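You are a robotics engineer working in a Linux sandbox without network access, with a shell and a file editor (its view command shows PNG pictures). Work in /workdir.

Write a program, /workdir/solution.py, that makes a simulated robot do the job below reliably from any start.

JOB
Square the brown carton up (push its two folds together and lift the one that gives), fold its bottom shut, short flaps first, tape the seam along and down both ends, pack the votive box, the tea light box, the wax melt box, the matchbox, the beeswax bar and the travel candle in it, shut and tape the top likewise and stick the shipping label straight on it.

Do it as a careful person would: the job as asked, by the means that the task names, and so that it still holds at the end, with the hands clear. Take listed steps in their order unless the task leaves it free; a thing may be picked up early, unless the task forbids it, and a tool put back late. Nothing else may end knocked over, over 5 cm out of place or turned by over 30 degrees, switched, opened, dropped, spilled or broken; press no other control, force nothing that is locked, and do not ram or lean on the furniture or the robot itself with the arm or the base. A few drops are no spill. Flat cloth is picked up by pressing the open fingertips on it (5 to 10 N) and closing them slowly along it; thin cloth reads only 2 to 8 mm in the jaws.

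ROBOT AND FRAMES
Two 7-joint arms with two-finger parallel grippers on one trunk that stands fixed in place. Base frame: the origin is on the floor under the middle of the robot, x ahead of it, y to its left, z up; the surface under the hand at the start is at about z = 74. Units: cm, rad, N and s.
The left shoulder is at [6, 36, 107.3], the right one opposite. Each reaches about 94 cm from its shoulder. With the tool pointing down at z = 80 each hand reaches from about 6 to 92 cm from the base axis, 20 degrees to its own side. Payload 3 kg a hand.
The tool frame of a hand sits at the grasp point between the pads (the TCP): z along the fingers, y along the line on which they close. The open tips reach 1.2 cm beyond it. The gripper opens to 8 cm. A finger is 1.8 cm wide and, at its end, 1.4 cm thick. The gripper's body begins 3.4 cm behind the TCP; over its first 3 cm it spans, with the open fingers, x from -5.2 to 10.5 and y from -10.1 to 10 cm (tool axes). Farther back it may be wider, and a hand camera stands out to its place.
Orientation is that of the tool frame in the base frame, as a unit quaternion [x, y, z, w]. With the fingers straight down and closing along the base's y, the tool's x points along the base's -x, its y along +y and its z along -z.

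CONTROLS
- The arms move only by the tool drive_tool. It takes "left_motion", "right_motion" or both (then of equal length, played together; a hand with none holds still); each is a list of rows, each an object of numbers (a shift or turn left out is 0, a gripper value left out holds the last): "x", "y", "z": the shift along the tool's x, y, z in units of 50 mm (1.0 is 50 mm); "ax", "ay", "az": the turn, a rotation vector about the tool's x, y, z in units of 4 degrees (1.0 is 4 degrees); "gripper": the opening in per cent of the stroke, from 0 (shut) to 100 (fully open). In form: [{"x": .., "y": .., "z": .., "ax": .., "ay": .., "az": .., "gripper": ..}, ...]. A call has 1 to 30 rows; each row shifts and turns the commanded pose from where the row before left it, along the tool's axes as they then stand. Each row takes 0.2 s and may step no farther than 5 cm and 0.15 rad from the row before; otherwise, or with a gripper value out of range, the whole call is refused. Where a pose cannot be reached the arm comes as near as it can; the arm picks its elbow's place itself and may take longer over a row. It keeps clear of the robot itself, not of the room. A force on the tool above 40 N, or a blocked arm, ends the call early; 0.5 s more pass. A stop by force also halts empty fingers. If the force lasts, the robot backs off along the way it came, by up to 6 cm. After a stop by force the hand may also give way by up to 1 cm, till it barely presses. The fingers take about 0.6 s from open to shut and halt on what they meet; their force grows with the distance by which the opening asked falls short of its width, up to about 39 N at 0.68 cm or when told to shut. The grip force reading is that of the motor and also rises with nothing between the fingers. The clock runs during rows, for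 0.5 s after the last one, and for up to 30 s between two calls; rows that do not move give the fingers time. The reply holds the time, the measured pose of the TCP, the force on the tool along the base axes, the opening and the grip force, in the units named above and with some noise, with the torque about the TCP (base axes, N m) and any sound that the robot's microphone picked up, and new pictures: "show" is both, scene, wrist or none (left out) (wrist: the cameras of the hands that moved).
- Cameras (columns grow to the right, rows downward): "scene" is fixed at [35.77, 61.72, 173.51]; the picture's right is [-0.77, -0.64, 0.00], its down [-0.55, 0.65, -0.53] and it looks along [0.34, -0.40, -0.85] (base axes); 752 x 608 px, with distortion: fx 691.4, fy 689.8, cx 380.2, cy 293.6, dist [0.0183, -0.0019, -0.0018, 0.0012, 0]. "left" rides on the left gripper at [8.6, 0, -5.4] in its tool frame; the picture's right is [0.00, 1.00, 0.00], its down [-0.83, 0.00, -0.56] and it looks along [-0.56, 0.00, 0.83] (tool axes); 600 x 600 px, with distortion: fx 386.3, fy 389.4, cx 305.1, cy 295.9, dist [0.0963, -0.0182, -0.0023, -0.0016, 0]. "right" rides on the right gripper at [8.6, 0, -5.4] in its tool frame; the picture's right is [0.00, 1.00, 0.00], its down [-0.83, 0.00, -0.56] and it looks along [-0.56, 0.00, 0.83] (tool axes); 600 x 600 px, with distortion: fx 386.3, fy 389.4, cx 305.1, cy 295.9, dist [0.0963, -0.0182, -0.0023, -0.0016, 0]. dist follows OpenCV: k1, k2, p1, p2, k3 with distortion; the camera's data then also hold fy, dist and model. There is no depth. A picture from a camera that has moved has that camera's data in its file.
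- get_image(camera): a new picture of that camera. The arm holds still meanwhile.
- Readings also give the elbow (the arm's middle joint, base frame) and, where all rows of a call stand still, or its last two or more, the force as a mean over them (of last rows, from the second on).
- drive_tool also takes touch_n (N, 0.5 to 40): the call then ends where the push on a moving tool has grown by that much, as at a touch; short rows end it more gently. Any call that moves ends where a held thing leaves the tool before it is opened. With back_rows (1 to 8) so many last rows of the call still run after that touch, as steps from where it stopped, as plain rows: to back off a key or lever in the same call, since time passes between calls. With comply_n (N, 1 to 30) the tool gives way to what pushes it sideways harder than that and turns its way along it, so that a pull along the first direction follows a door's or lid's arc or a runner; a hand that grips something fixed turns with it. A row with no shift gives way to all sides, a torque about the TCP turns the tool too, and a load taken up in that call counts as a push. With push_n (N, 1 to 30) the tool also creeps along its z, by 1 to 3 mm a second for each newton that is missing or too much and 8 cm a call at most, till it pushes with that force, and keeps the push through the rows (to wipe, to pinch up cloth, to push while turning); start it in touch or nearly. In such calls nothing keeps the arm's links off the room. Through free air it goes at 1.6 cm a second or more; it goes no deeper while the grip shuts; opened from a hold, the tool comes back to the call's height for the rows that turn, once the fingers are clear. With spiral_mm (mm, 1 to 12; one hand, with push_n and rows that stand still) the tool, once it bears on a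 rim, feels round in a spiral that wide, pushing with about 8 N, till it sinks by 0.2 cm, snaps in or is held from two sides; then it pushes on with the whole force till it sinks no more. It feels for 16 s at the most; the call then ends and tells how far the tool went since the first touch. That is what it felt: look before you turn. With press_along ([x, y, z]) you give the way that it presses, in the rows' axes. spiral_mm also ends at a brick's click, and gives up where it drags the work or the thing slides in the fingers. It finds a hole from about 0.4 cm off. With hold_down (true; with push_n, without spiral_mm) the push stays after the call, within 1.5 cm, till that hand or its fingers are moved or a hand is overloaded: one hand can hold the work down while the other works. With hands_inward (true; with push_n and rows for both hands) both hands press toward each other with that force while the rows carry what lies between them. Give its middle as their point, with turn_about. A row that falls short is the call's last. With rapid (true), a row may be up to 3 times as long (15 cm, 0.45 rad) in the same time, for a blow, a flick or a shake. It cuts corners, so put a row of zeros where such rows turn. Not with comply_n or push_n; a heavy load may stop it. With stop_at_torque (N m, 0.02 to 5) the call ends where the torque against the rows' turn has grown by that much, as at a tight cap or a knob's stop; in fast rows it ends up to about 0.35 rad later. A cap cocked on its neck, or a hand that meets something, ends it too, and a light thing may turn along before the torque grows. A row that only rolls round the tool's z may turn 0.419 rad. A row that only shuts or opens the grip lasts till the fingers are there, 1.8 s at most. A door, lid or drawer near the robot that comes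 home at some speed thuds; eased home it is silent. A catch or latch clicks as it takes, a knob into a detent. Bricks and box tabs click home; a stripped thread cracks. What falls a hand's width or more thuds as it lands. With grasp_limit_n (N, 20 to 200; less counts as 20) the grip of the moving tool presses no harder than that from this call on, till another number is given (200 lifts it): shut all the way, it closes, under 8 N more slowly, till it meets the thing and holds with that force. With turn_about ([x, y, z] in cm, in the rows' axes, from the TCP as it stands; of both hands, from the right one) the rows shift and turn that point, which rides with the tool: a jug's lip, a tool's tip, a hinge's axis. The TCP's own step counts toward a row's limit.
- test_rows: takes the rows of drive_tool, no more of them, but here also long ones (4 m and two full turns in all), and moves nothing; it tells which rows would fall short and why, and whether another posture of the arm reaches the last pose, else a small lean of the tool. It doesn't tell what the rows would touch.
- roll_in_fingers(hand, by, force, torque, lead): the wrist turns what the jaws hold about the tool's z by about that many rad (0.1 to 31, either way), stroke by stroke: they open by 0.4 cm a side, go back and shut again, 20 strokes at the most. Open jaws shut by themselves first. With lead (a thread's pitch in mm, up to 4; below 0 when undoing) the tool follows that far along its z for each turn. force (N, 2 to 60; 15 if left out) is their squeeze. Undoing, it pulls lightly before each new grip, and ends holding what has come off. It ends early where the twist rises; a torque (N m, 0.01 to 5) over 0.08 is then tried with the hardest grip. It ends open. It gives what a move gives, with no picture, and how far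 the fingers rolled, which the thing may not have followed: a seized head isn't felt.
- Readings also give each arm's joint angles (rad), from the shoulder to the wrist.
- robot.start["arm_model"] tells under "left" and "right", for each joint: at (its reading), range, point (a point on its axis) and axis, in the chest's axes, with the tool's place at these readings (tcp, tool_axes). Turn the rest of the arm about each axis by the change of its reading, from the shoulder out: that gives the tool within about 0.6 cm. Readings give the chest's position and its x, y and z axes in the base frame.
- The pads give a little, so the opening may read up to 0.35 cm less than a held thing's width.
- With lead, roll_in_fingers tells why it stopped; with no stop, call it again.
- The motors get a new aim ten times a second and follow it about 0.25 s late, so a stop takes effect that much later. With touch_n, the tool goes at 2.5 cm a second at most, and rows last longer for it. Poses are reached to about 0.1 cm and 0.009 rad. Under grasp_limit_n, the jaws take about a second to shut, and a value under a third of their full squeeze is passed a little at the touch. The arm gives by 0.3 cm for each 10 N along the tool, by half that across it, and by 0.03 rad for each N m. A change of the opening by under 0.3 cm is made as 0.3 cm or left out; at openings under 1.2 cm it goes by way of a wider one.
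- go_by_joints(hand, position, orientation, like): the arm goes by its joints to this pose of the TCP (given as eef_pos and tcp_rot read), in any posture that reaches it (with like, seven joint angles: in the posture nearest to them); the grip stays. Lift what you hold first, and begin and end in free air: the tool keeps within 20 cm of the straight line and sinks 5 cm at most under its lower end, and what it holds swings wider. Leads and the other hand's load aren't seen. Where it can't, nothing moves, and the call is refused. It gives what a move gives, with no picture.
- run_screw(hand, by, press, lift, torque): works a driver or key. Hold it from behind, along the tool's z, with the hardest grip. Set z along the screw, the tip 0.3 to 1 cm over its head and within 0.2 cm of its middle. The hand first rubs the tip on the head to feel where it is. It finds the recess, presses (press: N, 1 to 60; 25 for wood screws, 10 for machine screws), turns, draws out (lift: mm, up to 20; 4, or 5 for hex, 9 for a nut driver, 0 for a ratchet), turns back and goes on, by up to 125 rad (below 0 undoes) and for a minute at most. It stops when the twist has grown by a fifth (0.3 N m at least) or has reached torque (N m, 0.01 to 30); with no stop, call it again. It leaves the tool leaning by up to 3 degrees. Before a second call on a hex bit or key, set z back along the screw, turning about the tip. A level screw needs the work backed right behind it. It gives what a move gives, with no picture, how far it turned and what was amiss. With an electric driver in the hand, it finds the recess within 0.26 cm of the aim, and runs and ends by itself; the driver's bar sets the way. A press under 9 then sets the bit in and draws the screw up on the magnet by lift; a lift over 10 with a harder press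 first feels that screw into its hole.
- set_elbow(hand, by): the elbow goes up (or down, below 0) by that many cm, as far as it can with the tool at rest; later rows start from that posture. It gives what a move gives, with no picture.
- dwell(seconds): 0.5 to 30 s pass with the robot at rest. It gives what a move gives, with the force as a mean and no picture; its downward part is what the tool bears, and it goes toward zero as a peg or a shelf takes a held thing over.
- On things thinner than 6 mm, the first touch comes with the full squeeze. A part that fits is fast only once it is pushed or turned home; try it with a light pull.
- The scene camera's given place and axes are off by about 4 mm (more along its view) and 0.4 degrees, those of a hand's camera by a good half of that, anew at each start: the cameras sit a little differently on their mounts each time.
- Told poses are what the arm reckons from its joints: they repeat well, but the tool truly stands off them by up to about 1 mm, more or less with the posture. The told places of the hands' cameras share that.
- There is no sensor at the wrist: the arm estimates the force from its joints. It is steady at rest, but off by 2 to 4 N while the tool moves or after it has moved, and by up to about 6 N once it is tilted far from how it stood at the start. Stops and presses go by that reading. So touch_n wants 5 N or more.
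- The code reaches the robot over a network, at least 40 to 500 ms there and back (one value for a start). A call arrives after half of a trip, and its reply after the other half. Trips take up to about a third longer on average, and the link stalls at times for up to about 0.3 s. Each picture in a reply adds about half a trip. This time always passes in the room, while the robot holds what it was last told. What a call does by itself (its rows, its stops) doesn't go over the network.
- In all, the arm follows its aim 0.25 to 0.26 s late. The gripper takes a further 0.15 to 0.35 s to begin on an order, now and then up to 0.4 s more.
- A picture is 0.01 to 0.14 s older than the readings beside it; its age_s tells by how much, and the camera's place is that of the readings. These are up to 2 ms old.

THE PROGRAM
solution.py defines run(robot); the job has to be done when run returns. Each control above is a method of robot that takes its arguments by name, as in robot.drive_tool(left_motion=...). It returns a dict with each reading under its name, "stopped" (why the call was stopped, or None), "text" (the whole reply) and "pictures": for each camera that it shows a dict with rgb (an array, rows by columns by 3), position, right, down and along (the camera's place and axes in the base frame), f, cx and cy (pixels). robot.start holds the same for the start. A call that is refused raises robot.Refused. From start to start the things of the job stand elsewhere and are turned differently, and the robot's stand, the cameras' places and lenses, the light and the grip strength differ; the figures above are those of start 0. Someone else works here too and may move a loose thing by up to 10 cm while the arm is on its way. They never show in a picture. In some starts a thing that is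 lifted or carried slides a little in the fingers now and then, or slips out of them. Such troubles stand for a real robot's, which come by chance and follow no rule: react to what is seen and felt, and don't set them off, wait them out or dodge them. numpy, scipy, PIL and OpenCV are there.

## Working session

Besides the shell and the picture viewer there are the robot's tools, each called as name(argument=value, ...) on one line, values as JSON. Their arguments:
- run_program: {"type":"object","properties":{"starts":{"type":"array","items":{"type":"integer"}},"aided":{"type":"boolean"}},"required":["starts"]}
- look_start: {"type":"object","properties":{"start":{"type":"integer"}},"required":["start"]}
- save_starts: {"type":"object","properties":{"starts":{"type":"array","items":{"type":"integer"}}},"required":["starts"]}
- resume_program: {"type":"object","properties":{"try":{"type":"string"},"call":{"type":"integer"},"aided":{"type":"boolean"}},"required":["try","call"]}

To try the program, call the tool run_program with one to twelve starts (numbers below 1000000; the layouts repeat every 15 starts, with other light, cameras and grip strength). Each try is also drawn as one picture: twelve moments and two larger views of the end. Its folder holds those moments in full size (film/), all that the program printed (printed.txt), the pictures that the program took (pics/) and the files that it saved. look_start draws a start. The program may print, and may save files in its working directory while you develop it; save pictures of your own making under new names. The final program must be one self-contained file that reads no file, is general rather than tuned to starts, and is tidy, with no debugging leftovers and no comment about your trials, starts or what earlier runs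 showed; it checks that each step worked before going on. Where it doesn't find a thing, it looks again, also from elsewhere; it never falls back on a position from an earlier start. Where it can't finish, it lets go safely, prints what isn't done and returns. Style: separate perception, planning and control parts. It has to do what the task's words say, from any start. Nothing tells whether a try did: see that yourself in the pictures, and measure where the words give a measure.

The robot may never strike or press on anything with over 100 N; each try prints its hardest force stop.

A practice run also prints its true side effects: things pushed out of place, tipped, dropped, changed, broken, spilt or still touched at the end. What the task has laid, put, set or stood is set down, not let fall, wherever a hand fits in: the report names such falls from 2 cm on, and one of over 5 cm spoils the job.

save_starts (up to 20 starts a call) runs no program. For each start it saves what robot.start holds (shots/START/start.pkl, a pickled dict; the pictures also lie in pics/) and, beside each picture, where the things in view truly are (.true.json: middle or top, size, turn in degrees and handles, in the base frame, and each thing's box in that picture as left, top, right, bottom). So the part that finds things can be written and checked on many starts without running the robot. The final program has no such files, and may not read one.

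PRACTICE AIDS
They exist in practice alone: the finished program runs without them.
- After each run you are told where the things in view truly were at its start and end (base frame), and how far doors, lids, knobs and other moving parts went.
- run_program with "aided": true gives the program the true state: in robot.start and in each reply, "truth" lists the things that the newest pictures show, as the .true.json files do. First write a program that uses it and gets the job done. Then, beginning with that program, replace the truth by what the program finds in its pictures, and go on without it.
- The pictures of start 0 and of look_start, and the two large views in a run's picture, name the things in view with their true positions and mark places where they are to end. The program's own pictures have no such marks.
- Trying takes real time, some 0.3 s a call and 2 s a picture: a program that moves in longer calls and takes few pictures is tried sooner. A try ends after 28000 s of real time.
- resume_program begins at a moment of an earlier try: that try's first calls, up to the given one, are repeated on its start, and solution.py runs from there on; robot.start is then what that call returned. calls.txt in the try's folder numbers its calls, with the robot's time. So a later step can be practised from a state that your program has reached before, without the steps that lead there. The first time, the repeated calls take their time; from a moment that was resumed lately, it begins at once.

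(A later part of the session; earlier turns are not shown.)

```bash
cd /workdir/dev; cat c_plan.py
```

```text
from a_core import *  #D


# ======================================================================================================================
# Planning: reach, clearance, and the poses of the hands in each step
# ======================================================================================================================

PARK = {LEFT: Pose([44, 46, 110], DOWN, 8), RIGHT: Pose([44, -36, 110], DOWN, 8)}


def spare_reach(hand, pose):
    """How much farther the arm could stretch at this pose."""
    along = pose.R[:, 2]
    wrist = pose.p - 21.0 * along - SHOULDER[hand]
    return 71.2 - math.hypot(np.linalg.norm(np.cross(wrist, along)) - 8.8, wrist @ along)


def within_reach(hand, pose, spare):
    """The pose, drawn toward the shoulder if the arm would have less reach to spare."""
    return pose.shifted(max(0, spare - spare_reach(hand, pose)) * unit(SHOULDER[hand] - pose.p))


def forearm_end(hand, pose):
    along, wrist = pose.R[:, 2], pose.at(0, 0, -21)
    return wrist + 8.8 * unit(np.cross(along, np.cross(SHOULDER[hand] - wrist, along)))


def wrist_bend(hand, pose):
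    """About how far the fingers point up from the line of the forearm, which they can by 27."""
    line, along = forearm_end(hand, pose) - SHOULDER[hand], pose.R[:, 2]
    length = np.linalg.norm(line)
    forearm = math.acos(min((39.3 ** 2 + length ** 2 - 32.7 ** 2) / (2 * 39.3 * length), 1)) - math.asin(line[2] / length)
    return 12 + math.degrees(forearm - math.atan2(-along[2], along[:2] @ unit(line[:2])))


def lean(R):
    """Split a tool frame into the swing of its fingers from straight down (a rotation vector) and the camera's heading."""
    axis = np.cross(-Z, R[:, 2])
    swing = axis * math.atan2(np.linalg.norm(axis), -R[2, 2]) / max(np.linalg.norm(axis), 1e-9)
    return swing, bearing(Rotation.from_rotvec(-swing).apply(R[:, 0]))


def wrist_roll(hand, pose):
    """About how far the last joint stands from the middle of its range, which ends at 164 either way."""
    return wrap(lean(pose.R)[1] - bearing(pose.p - SHOULDER[hand]) - 135 * SIDE[hand])


def plain_posture(hand, pose):
    """Rough joint angles for the pose with the elbow up."""
    turn, roll = bearing(pose.p - SHOULDER[hand]), wrist_roll(hand, pose)
    return [-SIDE[hand] * turn, 0, 0, 126, 0, 57, SIDE[hand] * roll - 45]


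def swing_over(hand, start, goal):
    """Waypoints from one pose to another that turn the hand the way its last joint allows."""
    (swing0, camera0), (swing1, _) = lean(start.R), lean(goal.R)
    turn = (wrist_roll(hand, goal) + bearing(goal.p - SHOULDER[hand])
            - wrist_roll(hand, start) - bearing(start.p - SHOULDER[hand]))
    count = int(max(abs(turn), math.degrees(np.linalg.norm(swing1 - swing0))) / 22.4) + 1
    return [Pose(start.p + (goal.p - start.p) * share,
                 Rotation.from_rotvec(swing0 + (swing1 - swing0) * share).as_matrix() @ tool_axes(-Z, heading(camera0 + turn * share)),
                 goal.jaw) for share in np.arange(1, count + 1) / count]


def carrying_way(start, goal, load, level):
    """The left hand's way from over one pose to over another, high enough that it and its load stay above a level."""
    points = np.vstack([load, *(box(*corners) for corners in hand_boxes(8))])
    way = [pose.shifted((level - pose.carry(points)[:, 2].min()) * Z) for pose in (start, *swing_over(LEFT, start, goal))]
    return [pose.shifted(max(0, 1 - spare_reach(LEFT, pose)) * unit((SHOULDER[LEFT] - pose.p) * [1, 1, 0])) for pose in way[:-1]] + way[-1:]


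def eye_pose(eye, target):
    """The open hand with its camera at `eye` and the target a little off the picture's middle, clear of the fingers."""
    sight = unit(np.subtract(target, eye))
    ahead = heading(bearing(sight))
    return Pose.placing([8.6, 0, -5.4], eye, rot(np.cross(Z, ahead), 24) @ tool_axes(sight, -ahead), 8)


def beyond_far_wall(top):
    """The left hand with its camera out beyond the carton's far wall, looking back at it."""
    e1 = top.R[:, 0]
    return within_reach(LEFT, Pose(top.at(LONG / 2 + 8, 1, 13), tool_axes(sin(20) * e1 - cos(20) * Z, e1), 8), 2)


def gap(points, others):
    return float(cKDTree(points).query(others)[0].min(initial=99))


def hand_gap(pose, jaw, points):
    """The least distance from the hand's parts to any of the points."""
    boxes, local = hand_boxes(jaw), pose.local(points)
    local = local[np.linalg.norm(local, axis=1) < 20]
    beyond = np.maximum(boxes[:, :1] - local, local - boxes[:, 1:])
    return float((np.linalg.norm(np.maximum(beyond, 0), axis=2) + np.minimum(beyond.max(axis=2), 0)).min(initial=99))


def wrist_gap(hand, pose, points):
    """The least distance from the wrist and the forearm to any of the points."""
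    wrist, inner = pose.at(0, 0, -21), forearm_end(hand, pose)
    back = unit(SHOULDER[hand] - inner)
    return min(float(np.linalg.norm(points - centre, axis=1).min(initial=99)) - radius
               for centre, radius in ((pose.at(0, 0, -14), 5), (wrist, 6), (inner, 7.5), (inner + 10 * back, 6), (inner + 20 * back, 5)))


def fold_fingers(carton, lane):
    """Both shut hands outside the folds of the nearly flat carton, `lane` along the tube from its middle."""
    axis, across, low = carton.axis, carton.across, TABLE + TIP + 0.1
    left, right = carton.hinge + lane * axis + (LONG + 1.7) * across, carton.fold(carton.skew) + lane * axis - 1.7 * across
    return {LEFT: Pose([*left[:2], low], tool_axes(-Z, across), 0),
            RIGHT: Pose([*right[:2], max(low + 0.05, right[2] - 0.4)], tool_axes(-Z, -across), 0)}


def plan_lane(carton, obstacles):
    """Where along the folds the fingers have most room: (merit, room, lane)."""
    choices = []
    for lane in np.arange(-3, 3.1, 1.0):
        room = min(min(hand_gap(pose, 0, obstacles), spare_reach(hand, pose), 1.2) for hand, pose in fold_fingers(carton, lane).items())
        choices.append((room - abs(lane) / 15, room, lane))
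    return max(choices)


def plan_drag(carton, obstacles):
    """The shift of the flat carton that leaves room for the fingers at both folds."""
    tree, body, choices = cKDTree(obstacles), cloud(carton.parts()), []
    present = tree.query(body)[0].min()
    for by in (left * Y - back * X for back in range(0, 13, 2) for left in range(-4, 5)):
        if carton.hinge[0] + by[0] > 60 or not by[0]:
            free = min(tree.query(body + share * by, distance_upper_bound=2)[0].min() for share in (0.5, 1))
            choices.append((plan_lane(carton.shifted(by), obstacles)[0] + min(free - min(present, 1), 0) - np.linalg.norm(by) / 40, by))
    return max(choices, key=lambda choice: choice[0])[1]


def brace_pose(carton):
    """The left fingers against the left fold, the hand leaning away from the wall that rises there."""
    corner = carton.hinge + (LONG - 0.4 + 0.5 * ramp(carton.skew, 45, 85)) * carton.across + 0.7 * Z
    return Pose.placing([-0.9, 0, TIP], corner, rot(carton.axis, -28) @ tool_axes(-Z, carton.across), 0)


def hook_pose(carton, skew, sink=0.0):
    """The right hand over the raised fold: one fingertip on the back wall, the other outside the right wall."""
    across, tilt, half = carton.across, 20, 2.0
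    fingers, closing = sin(tilt) * across - cos(tilt) * Z, cos(tilt) * across + sin(tilt) * Z
    inner, outer, fold = TIP * fingers + half * closing, TIP * fingers - half * closing, carton.fold(skew)
    height = fold[2] + CARD - sink - inner[2]
    drop = fold[2] - (height + outer[2])
    by_tip = (drop * cos(skew) - CARD) / sin(skew)
    by_pad = (drop + CARD / 2) * sin(tilt) / cos(tilt) - CARD * sin(skew)
    return Pose(fold * [1, 1, 0] + (min(by_tip, by_pad) - outer @ across) * across + height * Z, tool_axes(fingers, -carton.axis), 2 * half)


def brace_room(carton, lane, obstacles):
    brace = brace_pose(carton).shifted(lane * carton.axis)
    return min(hand_gap(brace.shifted(out * carton.across), 0, obstacles) for out in (0, 2))


def plan_creasing_lane(carton, obstacles):
    """Where along the tube the one hand has room to brace it, and the other can reach over."""
    def merit(lane):
        reach = spare_reach(RIGHT, hook_pose(carton, 137).shifted(lane * carton.axis))
        return min(brace_room(carton, lane, obstacles), 0.8) + min(reach, 0.8) - abs(lane) / 10

    return max((-3, -2, -1, 0, 1, 2, 3), key=merit)


def plan_opening_shift(carton, lane, obstacles):
    """Where to slide the half-open carton, so that the right arm can take its fold all the way over."""
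    choices = []
    for back in range(0, 11):
        for right in range(2, 15):
            by = -back * X - right * carton.across
            moved = carton.shifted(by, 35)
            room = min(gap(cloud(moved.parts() + moved.shifted(0, 137).parts()), obstacles), brace_room(moved, lane, obstacles))
            reach = spare_reach(RIGHT, hook_pose(moved, 137))
            if moved.hinge[0] > 60 or not back:
                choices.append((3 * min(room, 1.5) + min(reach, 4) - abs(moved.middle[0] - 67) / 8 - abs(moved.hinge[1] + 5) / 10, by))
    return max(choices, key=lambda choice: choice[0])[1]


def gun_grasp(gun, grip=GUN_GRASP):
    return Pose(gun.at(*ROLLER), gun.R) * grip


def gun_frame(roller, travel, slope):
    """The gun with its roller at a point, the handle leading and `slope` degrees above level."""
    u, v = -cos(slope) * travel - sin(slope) * Z, -sin(slope) * travel + cos(slope) * Z
    return Pose(roller, np.column_stack([u, v, np.cross(u, v)]))


def held_gun(hand, grip):
    return [(hand * grip.inverse()).carry(part - ROLLER) for part in GUN_PARTS]


def carried_low(hand, grip, clearance):
    """The hand at the height where the gun in it clears the table by that much, and its body the feeder."""
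    gun, body = np.vstack(held_gun(hand, grip)), hand.carry(box(*hand_boxes(0)[0]))
    return hand.shifted(max(TABLE + clearance - gun[:, 2].min(), LABEL_LEVEL + min(clearance, 2) - body[:, 2].min()) * Z)


def gun_turn(flat, raised, grip, clearance):
    """Low waypoints over the gun's place that turn the hand from `flat` to the orientation `raised`, with no swing to the right."""
    def right_end(hand):
        return np.vstack(held_gun(hand, grip))[:, 1].min()

    way, drawn_in = [], (flat.p[0] - 73) * X
    for share in np.linspace(0, 1, 10):
        camera = unit(flat.R[:, 0] + share * (raised[:, 0] - flat.R[:, 0]))
        fingers = flat.R[:, 2] + min(1.5 * share, 1) * (raised[:, 2] - flat.R[:, 2])
        hand = Pose(flat.p - min(2 * share, 1) * drawn_in, tool_axes(fingers - camera * (camera @ fingers), camera))
        way.append(carried_low(hand.shifted(max(right_end(flat) - right_end(hand), 0) * Y), grip, clearance))
    return way


def beside(top, hand):
    """The hand moved sideways till the gun in it is clear of the carton's right wall."""
    return hand.shifted(min(-15 - top.local(hand.p)[1], 0) * top.R[:, 1])


def plan_slide(gun, place, obstacles):
    """The gun's poses on the best way over the table to its place, from a search over where its roll is and how it is turned."""
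    home, spacing = np.array([22, 14, 25]), np.array([1.5, 1.5, 8.0])
    goal = np.r_[place.at(*GUN_HUB)[:2], place.yaw]
    nodes = goal + (np.moveaxis(np.indices((34, 50, 51)), 0, -1) - home) * spacing
    spots, outline = nodes[:, :, 0, :2], np.unique(np.round((cloud(GUN_PARTS) - GUN_HUB)[:, :2] / 1.5), axis=0) * 1.5
    tree = cKDTree(np.unique(np.round(obstacles[obstacles[:, 2] < GUN_LEVEL + 3, :2]), axis=0))
    rubbing = [1.5 - np.minimum(tree.query(spots[:, :, None] + outline @ rot(Z, -yaw)[:2, :2], distance_upper_bound=1.5)[0], 1.5)
               for yaw in nodes[0, 0, :, 2]]
    astray = np.maximum(TABLE_EDGE + 6 - spots[..., 0], np.linalg.norm(spots - SHOULDER[RIGHT][:2], axis=2) - 80)
    cost = 3 * np.stack([part.sum(axis=2) for part in rubbing], axis=2) + 10 * np.maximum(astray, 0)[..., None]
    moves = np.moveaxis(np.indices((3, 3, 3)), 0, -1) - 1
    lengths, remaining = np.linalg.norm(moves, axis=3), np.full(cost.shape, 1e9)
    remaining[tuple(home)] = 0
    for _ in range(100):
        remaining = np.minimum(remaining, grey_erosion(remaining, structure=-lengths, mode="nearest") + cost)
    off = np.r_[gun.at(*GUN_HUB)[:2] - goal[:2], wrap(gun.yaw - place.yaw)]
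    node, poses = np.clip(home + np.round(off / spacing).astype(int), 0, np.subtract(cost.shape, 1)), [gun]
    while remaining[tuple(node)] > 0 and len(poses) < 100:
        around = np.clip(node + moves.reshape(-1, 3), 0, np.subtract(cost.shape, 1))
        node = around[np.argmin(remaining[tuple(around.T)] + 0.99 * lengths.ravel())]
        x, y, yaw = nodes[tuple(node)]
        poses.append(Pose.placing(GUN_HUB, [x, y, GUN_LEVEL + GUN_HUB[2]], rot(Z, yaw)))
    return poses


def sliding_way(poses, obstacles):
    """The way of the open fingertips on the gun's roll, through as many of its poses as there is room for."""
    best = []
    for tilt, off, jaw in ((0, 0, 6), (10, 0, 6), (11, 3.6, 3.5), (23, 3.6, 3.5), (35, 3.6, 3.5)):
        for side, turn in itertools.product((1, -1), range(0, 360, 15)):
            tip = GUN_HUB + side * off * heading(turn) + 0.9 * sin(tilt) * Z
            touch = Pose.placing([0, 0, TIP], tip, rot(Z, turn) @ rot(Y, side * tilt) @ DOWN, jaw)
            way = itertools.takewhile(lambda hand: judge_grip(hand, obstacles, RIGHT) > 0, (gun * touch for gun in poses))
            best = max(best, list(way), key=len)
    return best


def plan_station(gun, obstacles):
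    """Where the carton is to stand: within reach of both arms, clear of the goods and of the hand that takes the gun."""
    def merit(spot):
        walls, flared = (cloud(StandingCarton(True, *spot, 0, 90, 0, flap, 0, flap).parts()) for flap in (0, -100))
        reach = spare_reach(RIGHT, gun_frame([spot[0] + LONG / 2 + 4, spot[1], TABLE + 5], -X, 87) * GUN_GRASP)
        return (min(gap(walls, obstacles), hand_gap(gun_grasp(gun), 6, walls), 4) + min(gap(flared, obstacles), 5) / 3
                + min(reach, 1.5) - abs(spot[0] - 63) / 4 - abs(spot[1] - 9) / 8)

    return Pose.level(*max(((x, y) for x in (61, 62, 63) for y in range(4, 15)), key=merit), TABLE, 0)


def on_flap(crease, inward, R, angle, reach):
    """The pose whose shut fingertips touch the outer face of a flap, `reach` from its crease."""
    along, normal = cos(angle) * Z + sin(angle) * inward, sin(angle) * Z - cos(angle) * inward
    bulge = np.abs(normal @ R[:, :2]) @ [0.9, 1.4]
    return Pose.placing([0, 0, TIP], crease + reach * along + (CARD + bulge) * normal, R, 0)


# The goods go into two stacks in the lane that the short flaps leave free, in this order. For each: its place across
# the carton, its height over the floor, the lean of the hand, and how far off the good's middle the hand grips.
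SLOTS = {TEA: (-0.8, 0.0, 25, 2.0), VOTIVE: (3.7, 0.0, 28, 0.0), CANDLE: (-4.4, 3.4, -5, 0.0),
         WAX: (3.1, 4.2, 18, 0.0), MATCHES: (-4.0, 7.1, 0, 0.0), BEESWAX: (3.3, 7.0, 10, 0.0)}


def slot_pose(carton, name):
    return carton.floor * Pose.level(0, *SLOTS[name][:2], 90)


def grip_on(name, tilt, offset=0.0, turn=0.0, roll=0.0):
    """The hand in the frame of a good, opened a little wider: leaning back from its camera by `tilt`, sideways by `roll`."""
    length, width, height = SIZE[name]
    skew = 0 if name == CANDLE else wrap(turn, 90)
    jaw = ((width if abs(wrap(turn, 180)) < 45 else length) + 1.8 * abs(sin(skew))) / cos(skew) + 2.0 + 2 * abs(sin(roll))
    level = max(height - (0.3 if name == TEA and offset > 0 else 0.7), TIP * cos(tilt) + 0.9 * abs(sin(tilt)) + (jaw / 2 + 1.4) * abs(sin(roll)) + 0.25)
    return Pose([*(offset * heading(turn - skew))[:2], level], rot(Z, turn) @ rot(X, roll) @ rot(Y, -tilt) @ tool_axes(-Z, X), jaw)


def judge_grip(pose, obstacles, hand=LEFT):
    """Above zero where the hand can take this grip; the larger, the more room it has."""
    reach = min(spare_reach(hand, pose) - 0.6, spare_reach(hand, pose.backed(5)))
    limits = min(max(reach, reach / 2), (156 - abs(wrist_roll(hand, pose))) / 20, 9.2 - pose.jaw, 1.0)
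    if limits < -0.6:
        return limits
    lowest = pose.carry(np.vstack([box(*corners) for corners in hand_boxes(0)[:3]]))[:, 2].min()
    return min(limits, (28 - wrist_bend(hand, pose)) / 5, lowest - TABLE - 0.3, wrist_gap(hand, pose, obstacles) - 1,
               *(hand_gap(pose.backed(back), min(pose.jaw, 8), obstacles) - 0.3 for back in (0, 2.5, 5, 8)))


def packing_grip(name, good, obstacles):
    """The grip that takes the good just as it is to be set in the carton, with its merit."""
    grips = [grip_on(name, *SLOTS[name][2:], turn) for turn in range(0, 360, {CANDLE: 15, VOTIVE: 90}.get(name, 180))]
    merit, _, best = max((judge_grip(good * grip, obstacles), -abs(wrist_roll(LEFT, good * grip) + 30), k) for k, grip in enumerate(grips))
    return merit, grips[best]


def fetching_grip(name, good, obstacles):
    """The plainest grip that takes the good at all, with its merit."""
    choices, best = [], (-999, -9, None)
    for turn in range(0, 360, 15 if name == CANDLE else 90):
        end = -0.8 if name == CANDLE else 1.1 - SIZE[name][0 if turn % 180 == 0 else 1] / 2
        for skew in [0] if name == CANDLE else [0, -12, 12, -24, 24]:
            shapes = [(tilt, offset, roll, 0) for tilt in (0, -10, -20, -27, 10, 20, 30, 40, 50) for offset in (0, end / 2, end) for roll in (0, -6, 6, -12, 12)]
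            shapes += [(tilt, end - beyond, 0, beyond) for tilt in (40, 45, 50) for beyond in (0.4, 0.8, 1.2, 1.6)]
            choices += [(abs(tilt) / 60 + abs(skew) / 20 + abs(offset) / 5 + abs(roll) / 16 + 2 * beyond ** 2, tilt, offset, turn + skew, roll)
                        for tilt, offset, roll, beyond in shapes]
    for cost, *shape in sorted(choices):
        if 1 - cost < best[0]:
            break
        grip = grip_on(name, *shape)
        merit = judge_grip(good * grip, obstacles)
        best = max(best, (min(merit, 0.3) * 8 - 2.4 + merit - cost, merit, grip), key=lambda choice: choice[0])
    return best[1:]


def goods_cloud(goods, but=None):
    return cloud([pose.carry(good_shape(name)) for name, pose in goods.items() if name != but])


def packed_after(name, goods):
    return {other: pose for other, pose in goods.items() if list(SLOTS).index(other) > list(SLOTS).index(name)}


def awkward_goods(goods, fixed):
    """Those that cannot be taken for packing when their turn comes."""
    return [name for name in SLOTS if name in goods
            and packing_grip(name, goods[name], np.vstack([fixed, goods_cloud(packed_after(name, goods))]))[0] < 0.3]


def hidden_goods(goods, fixed):
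    """Those that cannot even be fetched when their turn comes."""
    return [name for name in awkward_goods(goods, fixed)
            if fetching_grip(name, goods[name], np.vstack([fixed, goods_cloud(packed_after(name, goods))]))[0] < 0.6]


def plan_staging(name, goods, grip, fixed, table_end):
    """A free place on the table where a good can be set down from this grip and be taken up again for packing."""
    obstacles = np.vstack([fixed, goods_cloud(goods, name)])
    left_by_then = np.vstack([fixed, goods_cloud(packed_after(name, goods))])
    tree, roll = cKDTree(obstacles[:, :2]), wrist_roll(LEFT, goods[name] * grip)
    clearance = {(x, y): tree.query((x, y))[0] for x in np.arange(58, 82, 1.5) for y in np.arange(min(table_end - 6, 68), 26, -1.5)}
    spots = sorted((spot for spot in clearance if clearance[spot] > SIZE[name][1] / 2 + 1.2),
                   key=lambda spot: abs(spot[0] - 66) / 12 + abs(spot[1] - 48) / 20 - min(clearance[spot], 8))
    allowed = set(awkward_goods(goods, fixed)) - {name}

    def free_places(room, count):
        for spot in spots[:count]:
            places = [Pose.level(*spot, TABLE, goods[name].yaw + turn) for turn in range(0, 360, 20)]
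            for place in sorted(places, key=lambda place: abs(wrist_roll(LEFT, place * grip) - roll)):
                if tree.query(goods_cloud({name: place})[:, :2])[0].min() > 1.2 and judge_grip(place * grip, obstacles) > min(room, 9.1 - grip.jaw):
                    yield place

    for room, count, hindered in ((0.6, 40, allowed), (0.1, 150, allowed), (0.1, 300, set(goods))):
        for place in free_places(room, count):
            if packing_grip(name, place, left_by_then)[0] > room + 0.3 and set(awkward_goods({**goods, name: place}, fixed)) <= hindered:
                return place
    return next(free_places(0.3, 300), None) if name in hidden_goods(goods, fixed) else None


def plan_fetch(awkward, goods, present, reserved, table_end):
    """Which good to move, by which grip and where to: an awkward one, or else a neighbour that is in its way."""
    def grip_for(name, without=None):
        return fetching_grip(name, goods[name], np.vstack([present, goods_cloud({n: goods[n] for n in goods if n != without}, name)]))

    choices = [(name, *grip_for(name)) for name in awkward]
    name, merit, _ = max(choices, key=lambda choice: choice[1])
    if merit < 0.3:
        neighbours = [n for n in goods if n not in awkward and np.linalg.norm(goods[n].p - goods[name].p) < 15]
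        choices += [(n, *grip_for(n)) for n in neighbours if grip_for(name, n)[0] > merit + 0.2]
    for name, merit, grip in sorted(choices, key=lambda choice: -choice[1]):
        place = merit > -0.5 and plan_staging(name, goods, grip, np.vstack([present, reserved]), table_end)
        if place:
            return name, grip, place
    return None


# The right hand points nearly level for the label, which it can only with the forearm rolled over: elbow out, or in.
LABEL_POSTURES = [-60, 60, 55, 120, -135, 30, 0], [68, 62, -62, 120, 135, 35, -170]
LABEL_PLACE = Pose.level(0, -3.5, 0, 0)


def label_axes(forward, pitch):
    return tool_axes(cos(pitch) * forward - sin(pitch) * Z, np.cross(forward, Z))


def label_pinch(label):
    """The hand on the label's free end, which it bends up as it shuts."""
    R = label_axes(label.R[:, 0], 40)
    return Pose(label.at(2.85 - LABEL_LENGTH / 2, 0, 0.3) - 1.85 * R[:, 2], R, 4.8)


def laying_pose(place, slope):
    """The hand that holds the label's near end up at a slope, while its far end touches its place."""
    e1, length = place.R[:, 0], 10.35 - 0.6 * ramp(slope, 35, 14) ** 2
    return Pose(place.at(LABEL_LENGTH / 2 + 0.3, 0, 0) + length * (sin(slope) * Z - cos(slope) * e1), label_axes(e1, 50 + 8 * ramp(slope, 35, 18)))
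```

```bash
cd /workdir/dev; sed -n 1,330p d_control.py
```

```text
from c_plan import *  #D
from b_see import reported_pose  #D
from dbg2 import *  #D


# ======================================================================================================================
# Control: pose-level moves on top of the robot's controls, and the skills that are made of them
# ======================================================================================================================

class Arms:
    """Both hands. `aim` is the pose that each was last told, from which the next rows start."""

    def __init__(self, robot):
        self.robot, self.reply, self.sounds = robot, robot.start, []
        self.aim = {hand: self.pose(hand) for hand in HANDS}

    def call(self, control, **arguments):
        """Call a control of the robot and note what the microphone picked up."""
        try:
            reply = getattr(self.robot, control)(**arguments)
        except self.robot.Refused as why:
            raise Stopped(f"{control} was refused: {why}") from why
        finally:  #D
            count(control)  #D
        for line in reply["text"].splitlines():
            if line.startswith("heard:"):
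                self.sounds += line[len("heard:"):].replace(",", " ").split()
        return reply

    def pose(self, hand):
        return reported_pose(self.reply, hand)

    def force(self, hand):
        return np.array(self.reply[hand + "_force"], float)

    def torque(self, hand):
        return np.array(self.reply[hand + "_torque"], float)

    def jaw(self, hand):
        return self.reply[hand + "_gripper_width"]

    def grip_force(self, hand):
        return self.reply[hand + "_finger_force"]

    def heard(self):
        """The sounds since this was last asked."""
        sounds, self.sounds = self.sounds, []
        return sounds

    def picture(self, hand):
        """A new picture, together with the latest readings."""
        return {**self.reply, **self.call("get_image", camera=hand)}

    def forget_aim(self, hand):
        self.aim[hand] = self.pose(hand)

    def _rows(self, hand, poses):
        rows, last = [], self.aim[hand]
        for pose in poses:
            shift = last.local(pose.p) / 5
            spin = Rotation.from_matrix(last.R.T @ pose.R).as_rotvec() / math.radians(4)
            row = dict(zip(("x", "y", "z", "ax", "ay", "az"), map(float, np.r_[shift, spin])))
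            if pose.jaw is not None:
                row["gripper"] = float(np.clip(pose.jaw * 12.5, 0, 100))
            rows.append(row)
            last = pose
        return rows

    def _fill(self, ways, step, turn):
        """Subdivide the hands' waypoints alike, so that no row is longer than asked."""
        filled, last = {hand: [] for hand in ways}, dict(self.aim)
        for k in range(max(map(len, ways.values()))):
            goal = {hand: way[min(k, len(way) - 1)] for hand, way in ways.items()}
            rows = max(math.ceil(max(np.linalg.norm(goal[h].p - last[h].p) / step,
                                     turn_between(last[h].R, goal[h].R) / turn, 1) - 1e-6) for h in ways)
            for hand in ways:
                filled[hand] += [between(last[hand], goal[hand], (i + 1) / rows) for i in range(rows)]
            last = goal
        return filled

    def follow(self, ways, step=4.0, turn=7.5, **options):
        """Drive each hand through its waypoints; gives why that ended early, or None."""
        ways = self._fill(ways, step, turn)
        for first in range(0, max(map(len, ways.values())), 30):
            part = {hand: way[first:first + 30] for hand, way in ways.items()}
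            self.reply = self.call("drive_tool", **{h + "_motion": self._rows(h, w) for h, w in part.items()}, **options)
            why = self.reply["stopped"] or next((line for line in self.reply["text"].splitlines() if "out of reach" in line), None)
            for hand, way in part.items():
                self.aim[hand] = self.pose(hand) if why or "push_n" in options else way[-1].opened(None)
            if why:
                note(self, why)  #D
                return why
        return None

    def drive(self, ways, **options):
        """As follow, where an early end is a failure."""
        why = self.follow(ways, **options)
        if why:
            raise Stopped(why)

    def move(self, hand, *poses, **options):
        self.drive({hand: list(poses)}, **options)

    def shift(self, hand, by, **options):
        self.move(hand, self.aim[hand].shifted(by), **options)

    def press(self, hand, poses, force, toward, **options):
        """Follow the poses while pushing in a base-frame direction."""
        along = [float(v) for v in self.aim[hand].R.T @ unit(toward)]
        self.move(hand, *poses, push_n=force, press_along=along, **options)

    def ease(self, hand, pose, slack):
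        """Go gently to a pose. A touch on the way is a failure, unless the hand is within `slack` of it by then."""
        why = self.follow({hand: [pose]}, step=0.5, touch_n=10)
        if why and self.aim[hand].apart(pose, 3) > slack:
            raise Stopped(why)

    def travel(self, ways, **options):
        """A move through free air that ends exactly at its goals."""
        self.drive(ways, **options)
        for hand in ways:
            self.forget_aim(hand)
        off = {hand: way[-1:] for hand, way in ways.items() if way[-1].apart(self.aim[hand]) > 0.2}
        if off:
            self.drive(off)
        for hand, way in ways.items():
            if way[-1].apart(self.pose(hand)) > 1:
                self.forget_aim(hand)
                raise Stopped(f"the {hand} hand does not reach {np.round(way[-1].p)}")

    def swing(self, ways, **options):
        """As travel, with the wrists turning toward the first waypoints the way that they can."""
        self.travel({hand: swing_over(hand, self.aim[hand], way[0]) + way[1:] for hand, way in ways.items()}, **options)

    def reaches(self, hand, poses):
        """Whether the arm could go through these poses from its present posture."""
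        return "fall short" not in self.call("test_rows", **{hand + "_motion": self._rows(hand, poses)})["text"]

    def _go_by_joints(self, hand, pose, posture):
        try:
            self.reply = self.call("go_by_joints", hand=hand, position=pose.p.tolist(),
                                   orientation=Rotation.from_matrix(pose.R).as_quat().tolist(), like=np.radians(posture).tolist())
        except Stopped as why:
            note(self, why)  #D
            return self.swing({hand: [pose]})
        self.forget_aim(hand)
        if self.reply["stopped"]:
            raise Stopped(self.reply["stopped"])

    def jump(self, hand, pose, posture=None):
        """Take the empty hand through high, free air to a pose, and the arm to a posture: a plain one if none is given.

        A twisted arm swings wide as it unwinds, so it does that on its own side.
        """
        if posture is None and np.degrees(np.abs(self.reply[hand + "_joint angles"]))[[2, 4]].max() > 75:
            say("~", end="")  #D
            self.follow({hand: [Pose(PARK[hand].p, self.aim[hand].R)]})
            self._go_by_joints(hand, PARK[hand], plain_posture(hand, PARK[hand]))
        self._go_by_joints(hand, pose, posture or plain_posture(hand, pose))
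        if pose.jaw is not None and abs(self.jaw(hand) - pose.jaw) > 0.5:
            self.set_jaw(hand, pose.jaw)

    def set_jaw(self, hand, width, **options):
        self.follow({hand: [self.aim[hand].opened(width)]}, **options)

    def rise(self, height, hands=HANDS):
        """Lift the hands that are below that height, and draw them in a little if they are stretched out."""
        ways = {}
        for hand in hands:
            if self.aim[hand].p[2] < height - 1:
                ways[hand] = [within_reach(hand, self.aim[hand].at_height(height), 3)]
        why = ways and self.follow(ways)
        if why and self.reply["stopped"]:
            raise Stopped(why)


def drag_flat_carton(arms, carton, by):
    """Slide the flat carton under the open fingertips of the left hand."""
    pose = Pose(carton.middle * [1, 1, 0] + (TABLE + 1.3 + TIP) * Z, tool_axes(-Z, -carton.axis), 8)
    arms.swing({LEFT: [pose.shifted(15 * Z), pose.shifted(0.5 * Z)]})
    arms.press(LEFT, [arms.aim[LEFT]] * 8, 14, -Z)
    arms.press(LEFT, [arms.aim[LEFT].shifted(by)], 14, -Z, step=0.5)
    arms.shift(LEFT, 3 * Z, step=1)


def open_folds(arms, carton, fingers, by):
    """Push the folds together, lift the right one, slide the carton `by`, and take its walls up to square."""
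    axis, across = carton.axis, carton.across

    def raise_fold(start, end, force):
        way = [arms.aim[RIGHT].shifted(carton.fold(skew) - carton.fold(start)) for skew in sweep(start, end, 2)]
        arms.press(RIGHT, way, force, across)
        if (arms.aim[RIGHT].p - way[-1].p) @ across > 3.5:
            raise Failed("the fold slipped off the fingers")

    def at_fold(skew):
        lane = (fingers[RIGHT].p - carton.hinge) @ axis
        return Pose(carton.fold(skew) + by + lane * axis - across + (0.6 - ramp(skew, 50, 80)) * Z, fingers[RIGHT].R)

    outside = {hand: pose.shifted(0.35 * SIDE[hand] * across) for hand, pose in fingers.items()}
    arms.travel({hand: [pose.shifted(2 * Z)] for hand, pose in outside.items()})
    arms.drive({hand: [pose] for hand, pose in outside.items()}, step=0.4)
    arms.drive({LEFT: [fingers[LEFT].shifted(-0.3 * across)], RIGHT: [fingers[RIGHT].shifted(1.3 * across)]}, step=0.5)
    skew = carton.skew
    if skew < 6:
        arms.press(RIGHT, [arms.aim[RIGHT]] * 12, 29, across)
        arms.press(RIGHT, [arms.aim[RIGHT].shifted(2 * Z)], 29, across, step=0.15)
        skew = 8.5
    raise_fold(skew, max(skew + 2, 22), 16)
    raise_fold(max(skew + 2, 22), 46, 9)
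    arms.shift(LEFT, 0.3 * Z, step=0.2)
    arms.drive({hand: [arms.aim[hand].shifted(by)] for hand in HANDS}, step=1)
    upright = arms.aim[LEFT]
    arms.move(LEFT, *[upright.turned(axis, -tilt, upright.at(-0.9, 0, TIP)).shifted(max(0, 1.8 * sin(tilt) - 0.25) * Z - 1.2 * sin(tilt) * across)
                      for tilt in sweep(0, 28, 4)])
    arms.move(RIGHT, *map(at_fold, sweep(50, 92, 2)))
    arms.move(RIGHT, *map(at_fold, sweep(92, 46, 3)))
    arms.drive({LEFT: [arms.aim[LEFT].shifted(2 * across + 6 * Z)], RIGHT: [arms.aim[RIGHT].shifted(6 * Z - 3 * across)]}, step=2)


def set_creases(arms, carton, lane, confirm):
    """Take the raised fold far over to the left, so that the walls spring back to square."""
    across, brace = carton.across, brace_pose(carton).shifted(lane * carton.axis)
    carton = carton.shifted(lane * carton.axis - 0.2 * across)

    def arc(start, end, sink):
        return [hook_pose(carton, skew, sink) for skew in sweep(start, end, 2.5)]

    def pressed(start, end, force):
        off = arms.aim[RIGHT].p - hook_pose(carton, start).p
        arms.press(RIGHT, [pose.shifted(off) for pose in arc(start, end, 0)], force, -Z)

    # The walls give at a touch, so the one fingertip first presses them down a little: then the other is sure to be under the fold.
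    first = carton.skew - 9
    hook = hook_pose(carton, first, 0.4)
    arms.swing({LEFT: [brace.shifted(22 * Z + 3 * across), brace.shifted(8 * Z + 2 * across)],
                RIGHT: [hook.shifted(16 * Z - 1.5 * across), hook.shifted(10 * Z - 1.5 * across)]})
    confirm()
    arms.drive({LEFT: [brace.shifted(0.3 * Z + 1.5 * across)], RIGHT: [hook.shifted(4 * Z - 1.2 * across)]}, step=2)
    arms.move(LEFT, brace, step=0.4)
    arms.move(RIGHT, hook.shifted(-1.2 * across), hook.shifted(-0.3 * across), step=0.5)
    arms.move(RIGHT, *[hook_pose(carton, skew, 0.4 - 0.3 * ramp(skew, first, first + 15)) for skew in sweep(first, 78, 2.5)])
    arms.press(RIGHT, [arms.aim[RIGHT]] * 6, 22, -Z)
    arms.shift(LEFT, 2.0 * across + 0.3 * Z, step=0.5)
    pressed(78, 94, 22)
    summit = arms.aim[RIGHT].p[2] + SHORT * (1 - sin(94))
    arms.move(LEFT, *[arms.aim[LEFT].shifted(by) for by in (2 * across + 6 * Z, 12 * across + 14 * Z, 24 * across + 26 * Z - 6 * X)])
    # Unbraced, the carton may slide under the push; how far the fold has sunk tells how far it has really gone over.
    for _ in range(5):
        pressed(94, 100, 22)
        sunk = summit - arms.aim[RIGHT].p[2]
        say(f"sunk{sunk:.2f}")  #D
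        if sunk > 0.3:
            break
    else:
        raise Failed("the carton slides instead of folding over")
    skew = min(90 + math.degrees(math.acos(1 - sunk / SHORT)), 118)
    say(f"slid{(arms.aim[RIGHT].p - hook_pose(carton, skew).p) @ across:.1f},{(arms.aim[RIGHT].p - hook_pose(carton, skew).p)[2]:.1f}")  #D
    off = arms.aim[RIGHT].p - hook_pose(carton, skew).p
    carton, high = carton.shifted(off @ across * across), max(off[2] - 0.2, 0)
    arms.move(RIGHT, *arc(skew, 120, 0.1 - high), *arc(120, 137, -high))
    arms.move(RIGHT, *arc(137, 110, -high), *arc(110, 95, -0.2 - high))
    arms.shift(RIGHT, Z - 2 * across, step=0.4)
    arms.shift(RIGHT, 5 * Z)


def stand_up(arms, carton, station, confirm):
    """Pinch the upper bottom flap of the lying tube, let the tube hang from it, and stand it on its top flaps."""
    axis, across, e1, e2 = carton.axis, carton.across, station.R[:, 0], station.R[:, 1]
    crease = carton.fold(carton.skew) + LONG / 2 * across + CARD / 2 * Z - DEPTH / 2 * axis
    pinch = Pose(crease - (FLAP - 1.8) * axis, tool_axes(axis, -across), 5)
    arms.swing({RIGHT: [pinch.shifted(14 * Z - 9 * axis), pinch.shifted(-6 * axis)]})
    confirm()
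    arms.move(RIGHT, pinch, step=1.5)
    arms.set_jaw(RIGHT, 0)
    arms.shift(RIGHT, 16 * Z, step=2)
    crease = station.at(-SHORT / 2 * cos(carton.skew), -SHORT / 2, FLAP + DEPTH)
    stood = Pose(crease + (FLAP - 1.8) * Z - CARD / 2 * e2, tool_axes(-Z, -e1))
    hanging = stood.turned(e1, 3, crease)
    arms.move(RIGHT, Pose(arms.aim[RIGHT].p, tool_axes(-Z, -across)), hanging.shifted(7.5 * Z), step=2, turn=6)
    arms.move(RIGHT, hanging.shifted(0.1 * Z), stood, step=0.8, turn=3)
    arms.set_jaw(RIGHT, 4)
    arms.shift(RIGHT, 8 * Z)


def fold_short_flaps(arms, carton, confirm):
    """Bend both short flaps far in, so that they stay nearly shut."""
    rim, (e1, e2, _) = carton.rim, carton.rim.R.T
    first = {LEFT: carton.flaps[FAR_FLAP] - 18, RIGHT: carton.flaps[NEAR_FLAP] - 18}

    def touch(hand, angle):
        end, tilt, yaw = (1, 14 * ramp(angle, 20, 90) - 2, 35) if hand == LEFT else (-1, 38, 30)
        R = rot(e2, end * tilt) @ tool_axes(-Z, end * (cos(yaw) * e2 + sin(yaw) * e1))
        return on_flap(rim.at(end * LONG / 2, -end * 0.8, -0.4), -end * e1, R, max(angle, first[hand]), 5.4 - ramp(angle, 10, 70))

    ready, start = {hand: touch(hand, first[hand]) for hand in HANDS}, min(first.values())
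    aside = {LEFT: 18 * e2 - 3 * e1, RIGHT: -18 * e2}
    arms.swing({hand: [pose.shifted(8 * Z + aside[hand]), pose.shifted(6 * Z)] for hand, pose in ready.items()})
    confirm()
    arms.drive({hand: [pose] for hand, pose in ready.items()}, step=2)
    arms.drive({hand: [touch(hand, angle) for angle in (*sweep(start, 135, 5), *sweep(135, 55, 6))] for hand in HANDS})
    arms.drive({LEFT: [arms.aim[LEFT].shifted(12 * Z - 2 * e1)], RIGHT: [arms.aim[RIGHT].shifted(12 * Z - 12 * e1)]})


def shut_long_flaps(arms, carton, confirm):
    """Shut the long flaps and leave the left hand holding both down.

    They would jam on the corners of the short flaps, so the left hand keeps those flat till the right flap is over them.
    """
    rim, (e1, e2, _) = carton.rim, carton.rim.R.T
    left, right = carton.flaps[[LEFT_FLAP, RIGHT_FLAP]]
    hold = Pose.placing([0, 0, TIP], rim.at(0, 3.6, -0.3), rot(e1, -4) @ tool_axes(-Z, e2), 8)
    pinch = Pose(rim.at(-LONG / 2 + 0.7, -SHORT / 2 - CARD / 2, 6), tool_axes(e1, Z))

    def rolled(angle):
        return pinch.turned(e1, -angle, rim.at(0, -SHORT / 2, 0))

    def straddle(angle, reach=4.2):
        out = -(reach if angle > 0 else FLAP) * sin(angle)
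        touch = rim.at(-2, SHORT / 2 + CARD * cos(angle) + out, reach * cos(angle) + CARD * sin(angle))
        return Pose.placing([0, 0, TIP], touch - 4 * e2, rot(e2, 18) @ tool_axes(-Z, -e1), 8)

    first = rolled(right).opened(4.5)
    arms.swing({LEFT: [hold.shifted(15 * Z)], RIGHT: [first.shifted(-9 * e1 + 10 * Z - 6 * e2), first.shifted(-7 * e1 + 3 * Z)]})
    confirm()
    if max(left, right) < 22:
        arms.move(LEFT, hold.shifted(4 * Z), hold, step=1.5)
    arms.move(RIGHT, first.shifted(-5 * e1), first, step=2)
    arms.set_jaw(RIGHT, 0)
    arms.move(RIGHT, *map(rolled, sweep(right, 50, 5)))
```

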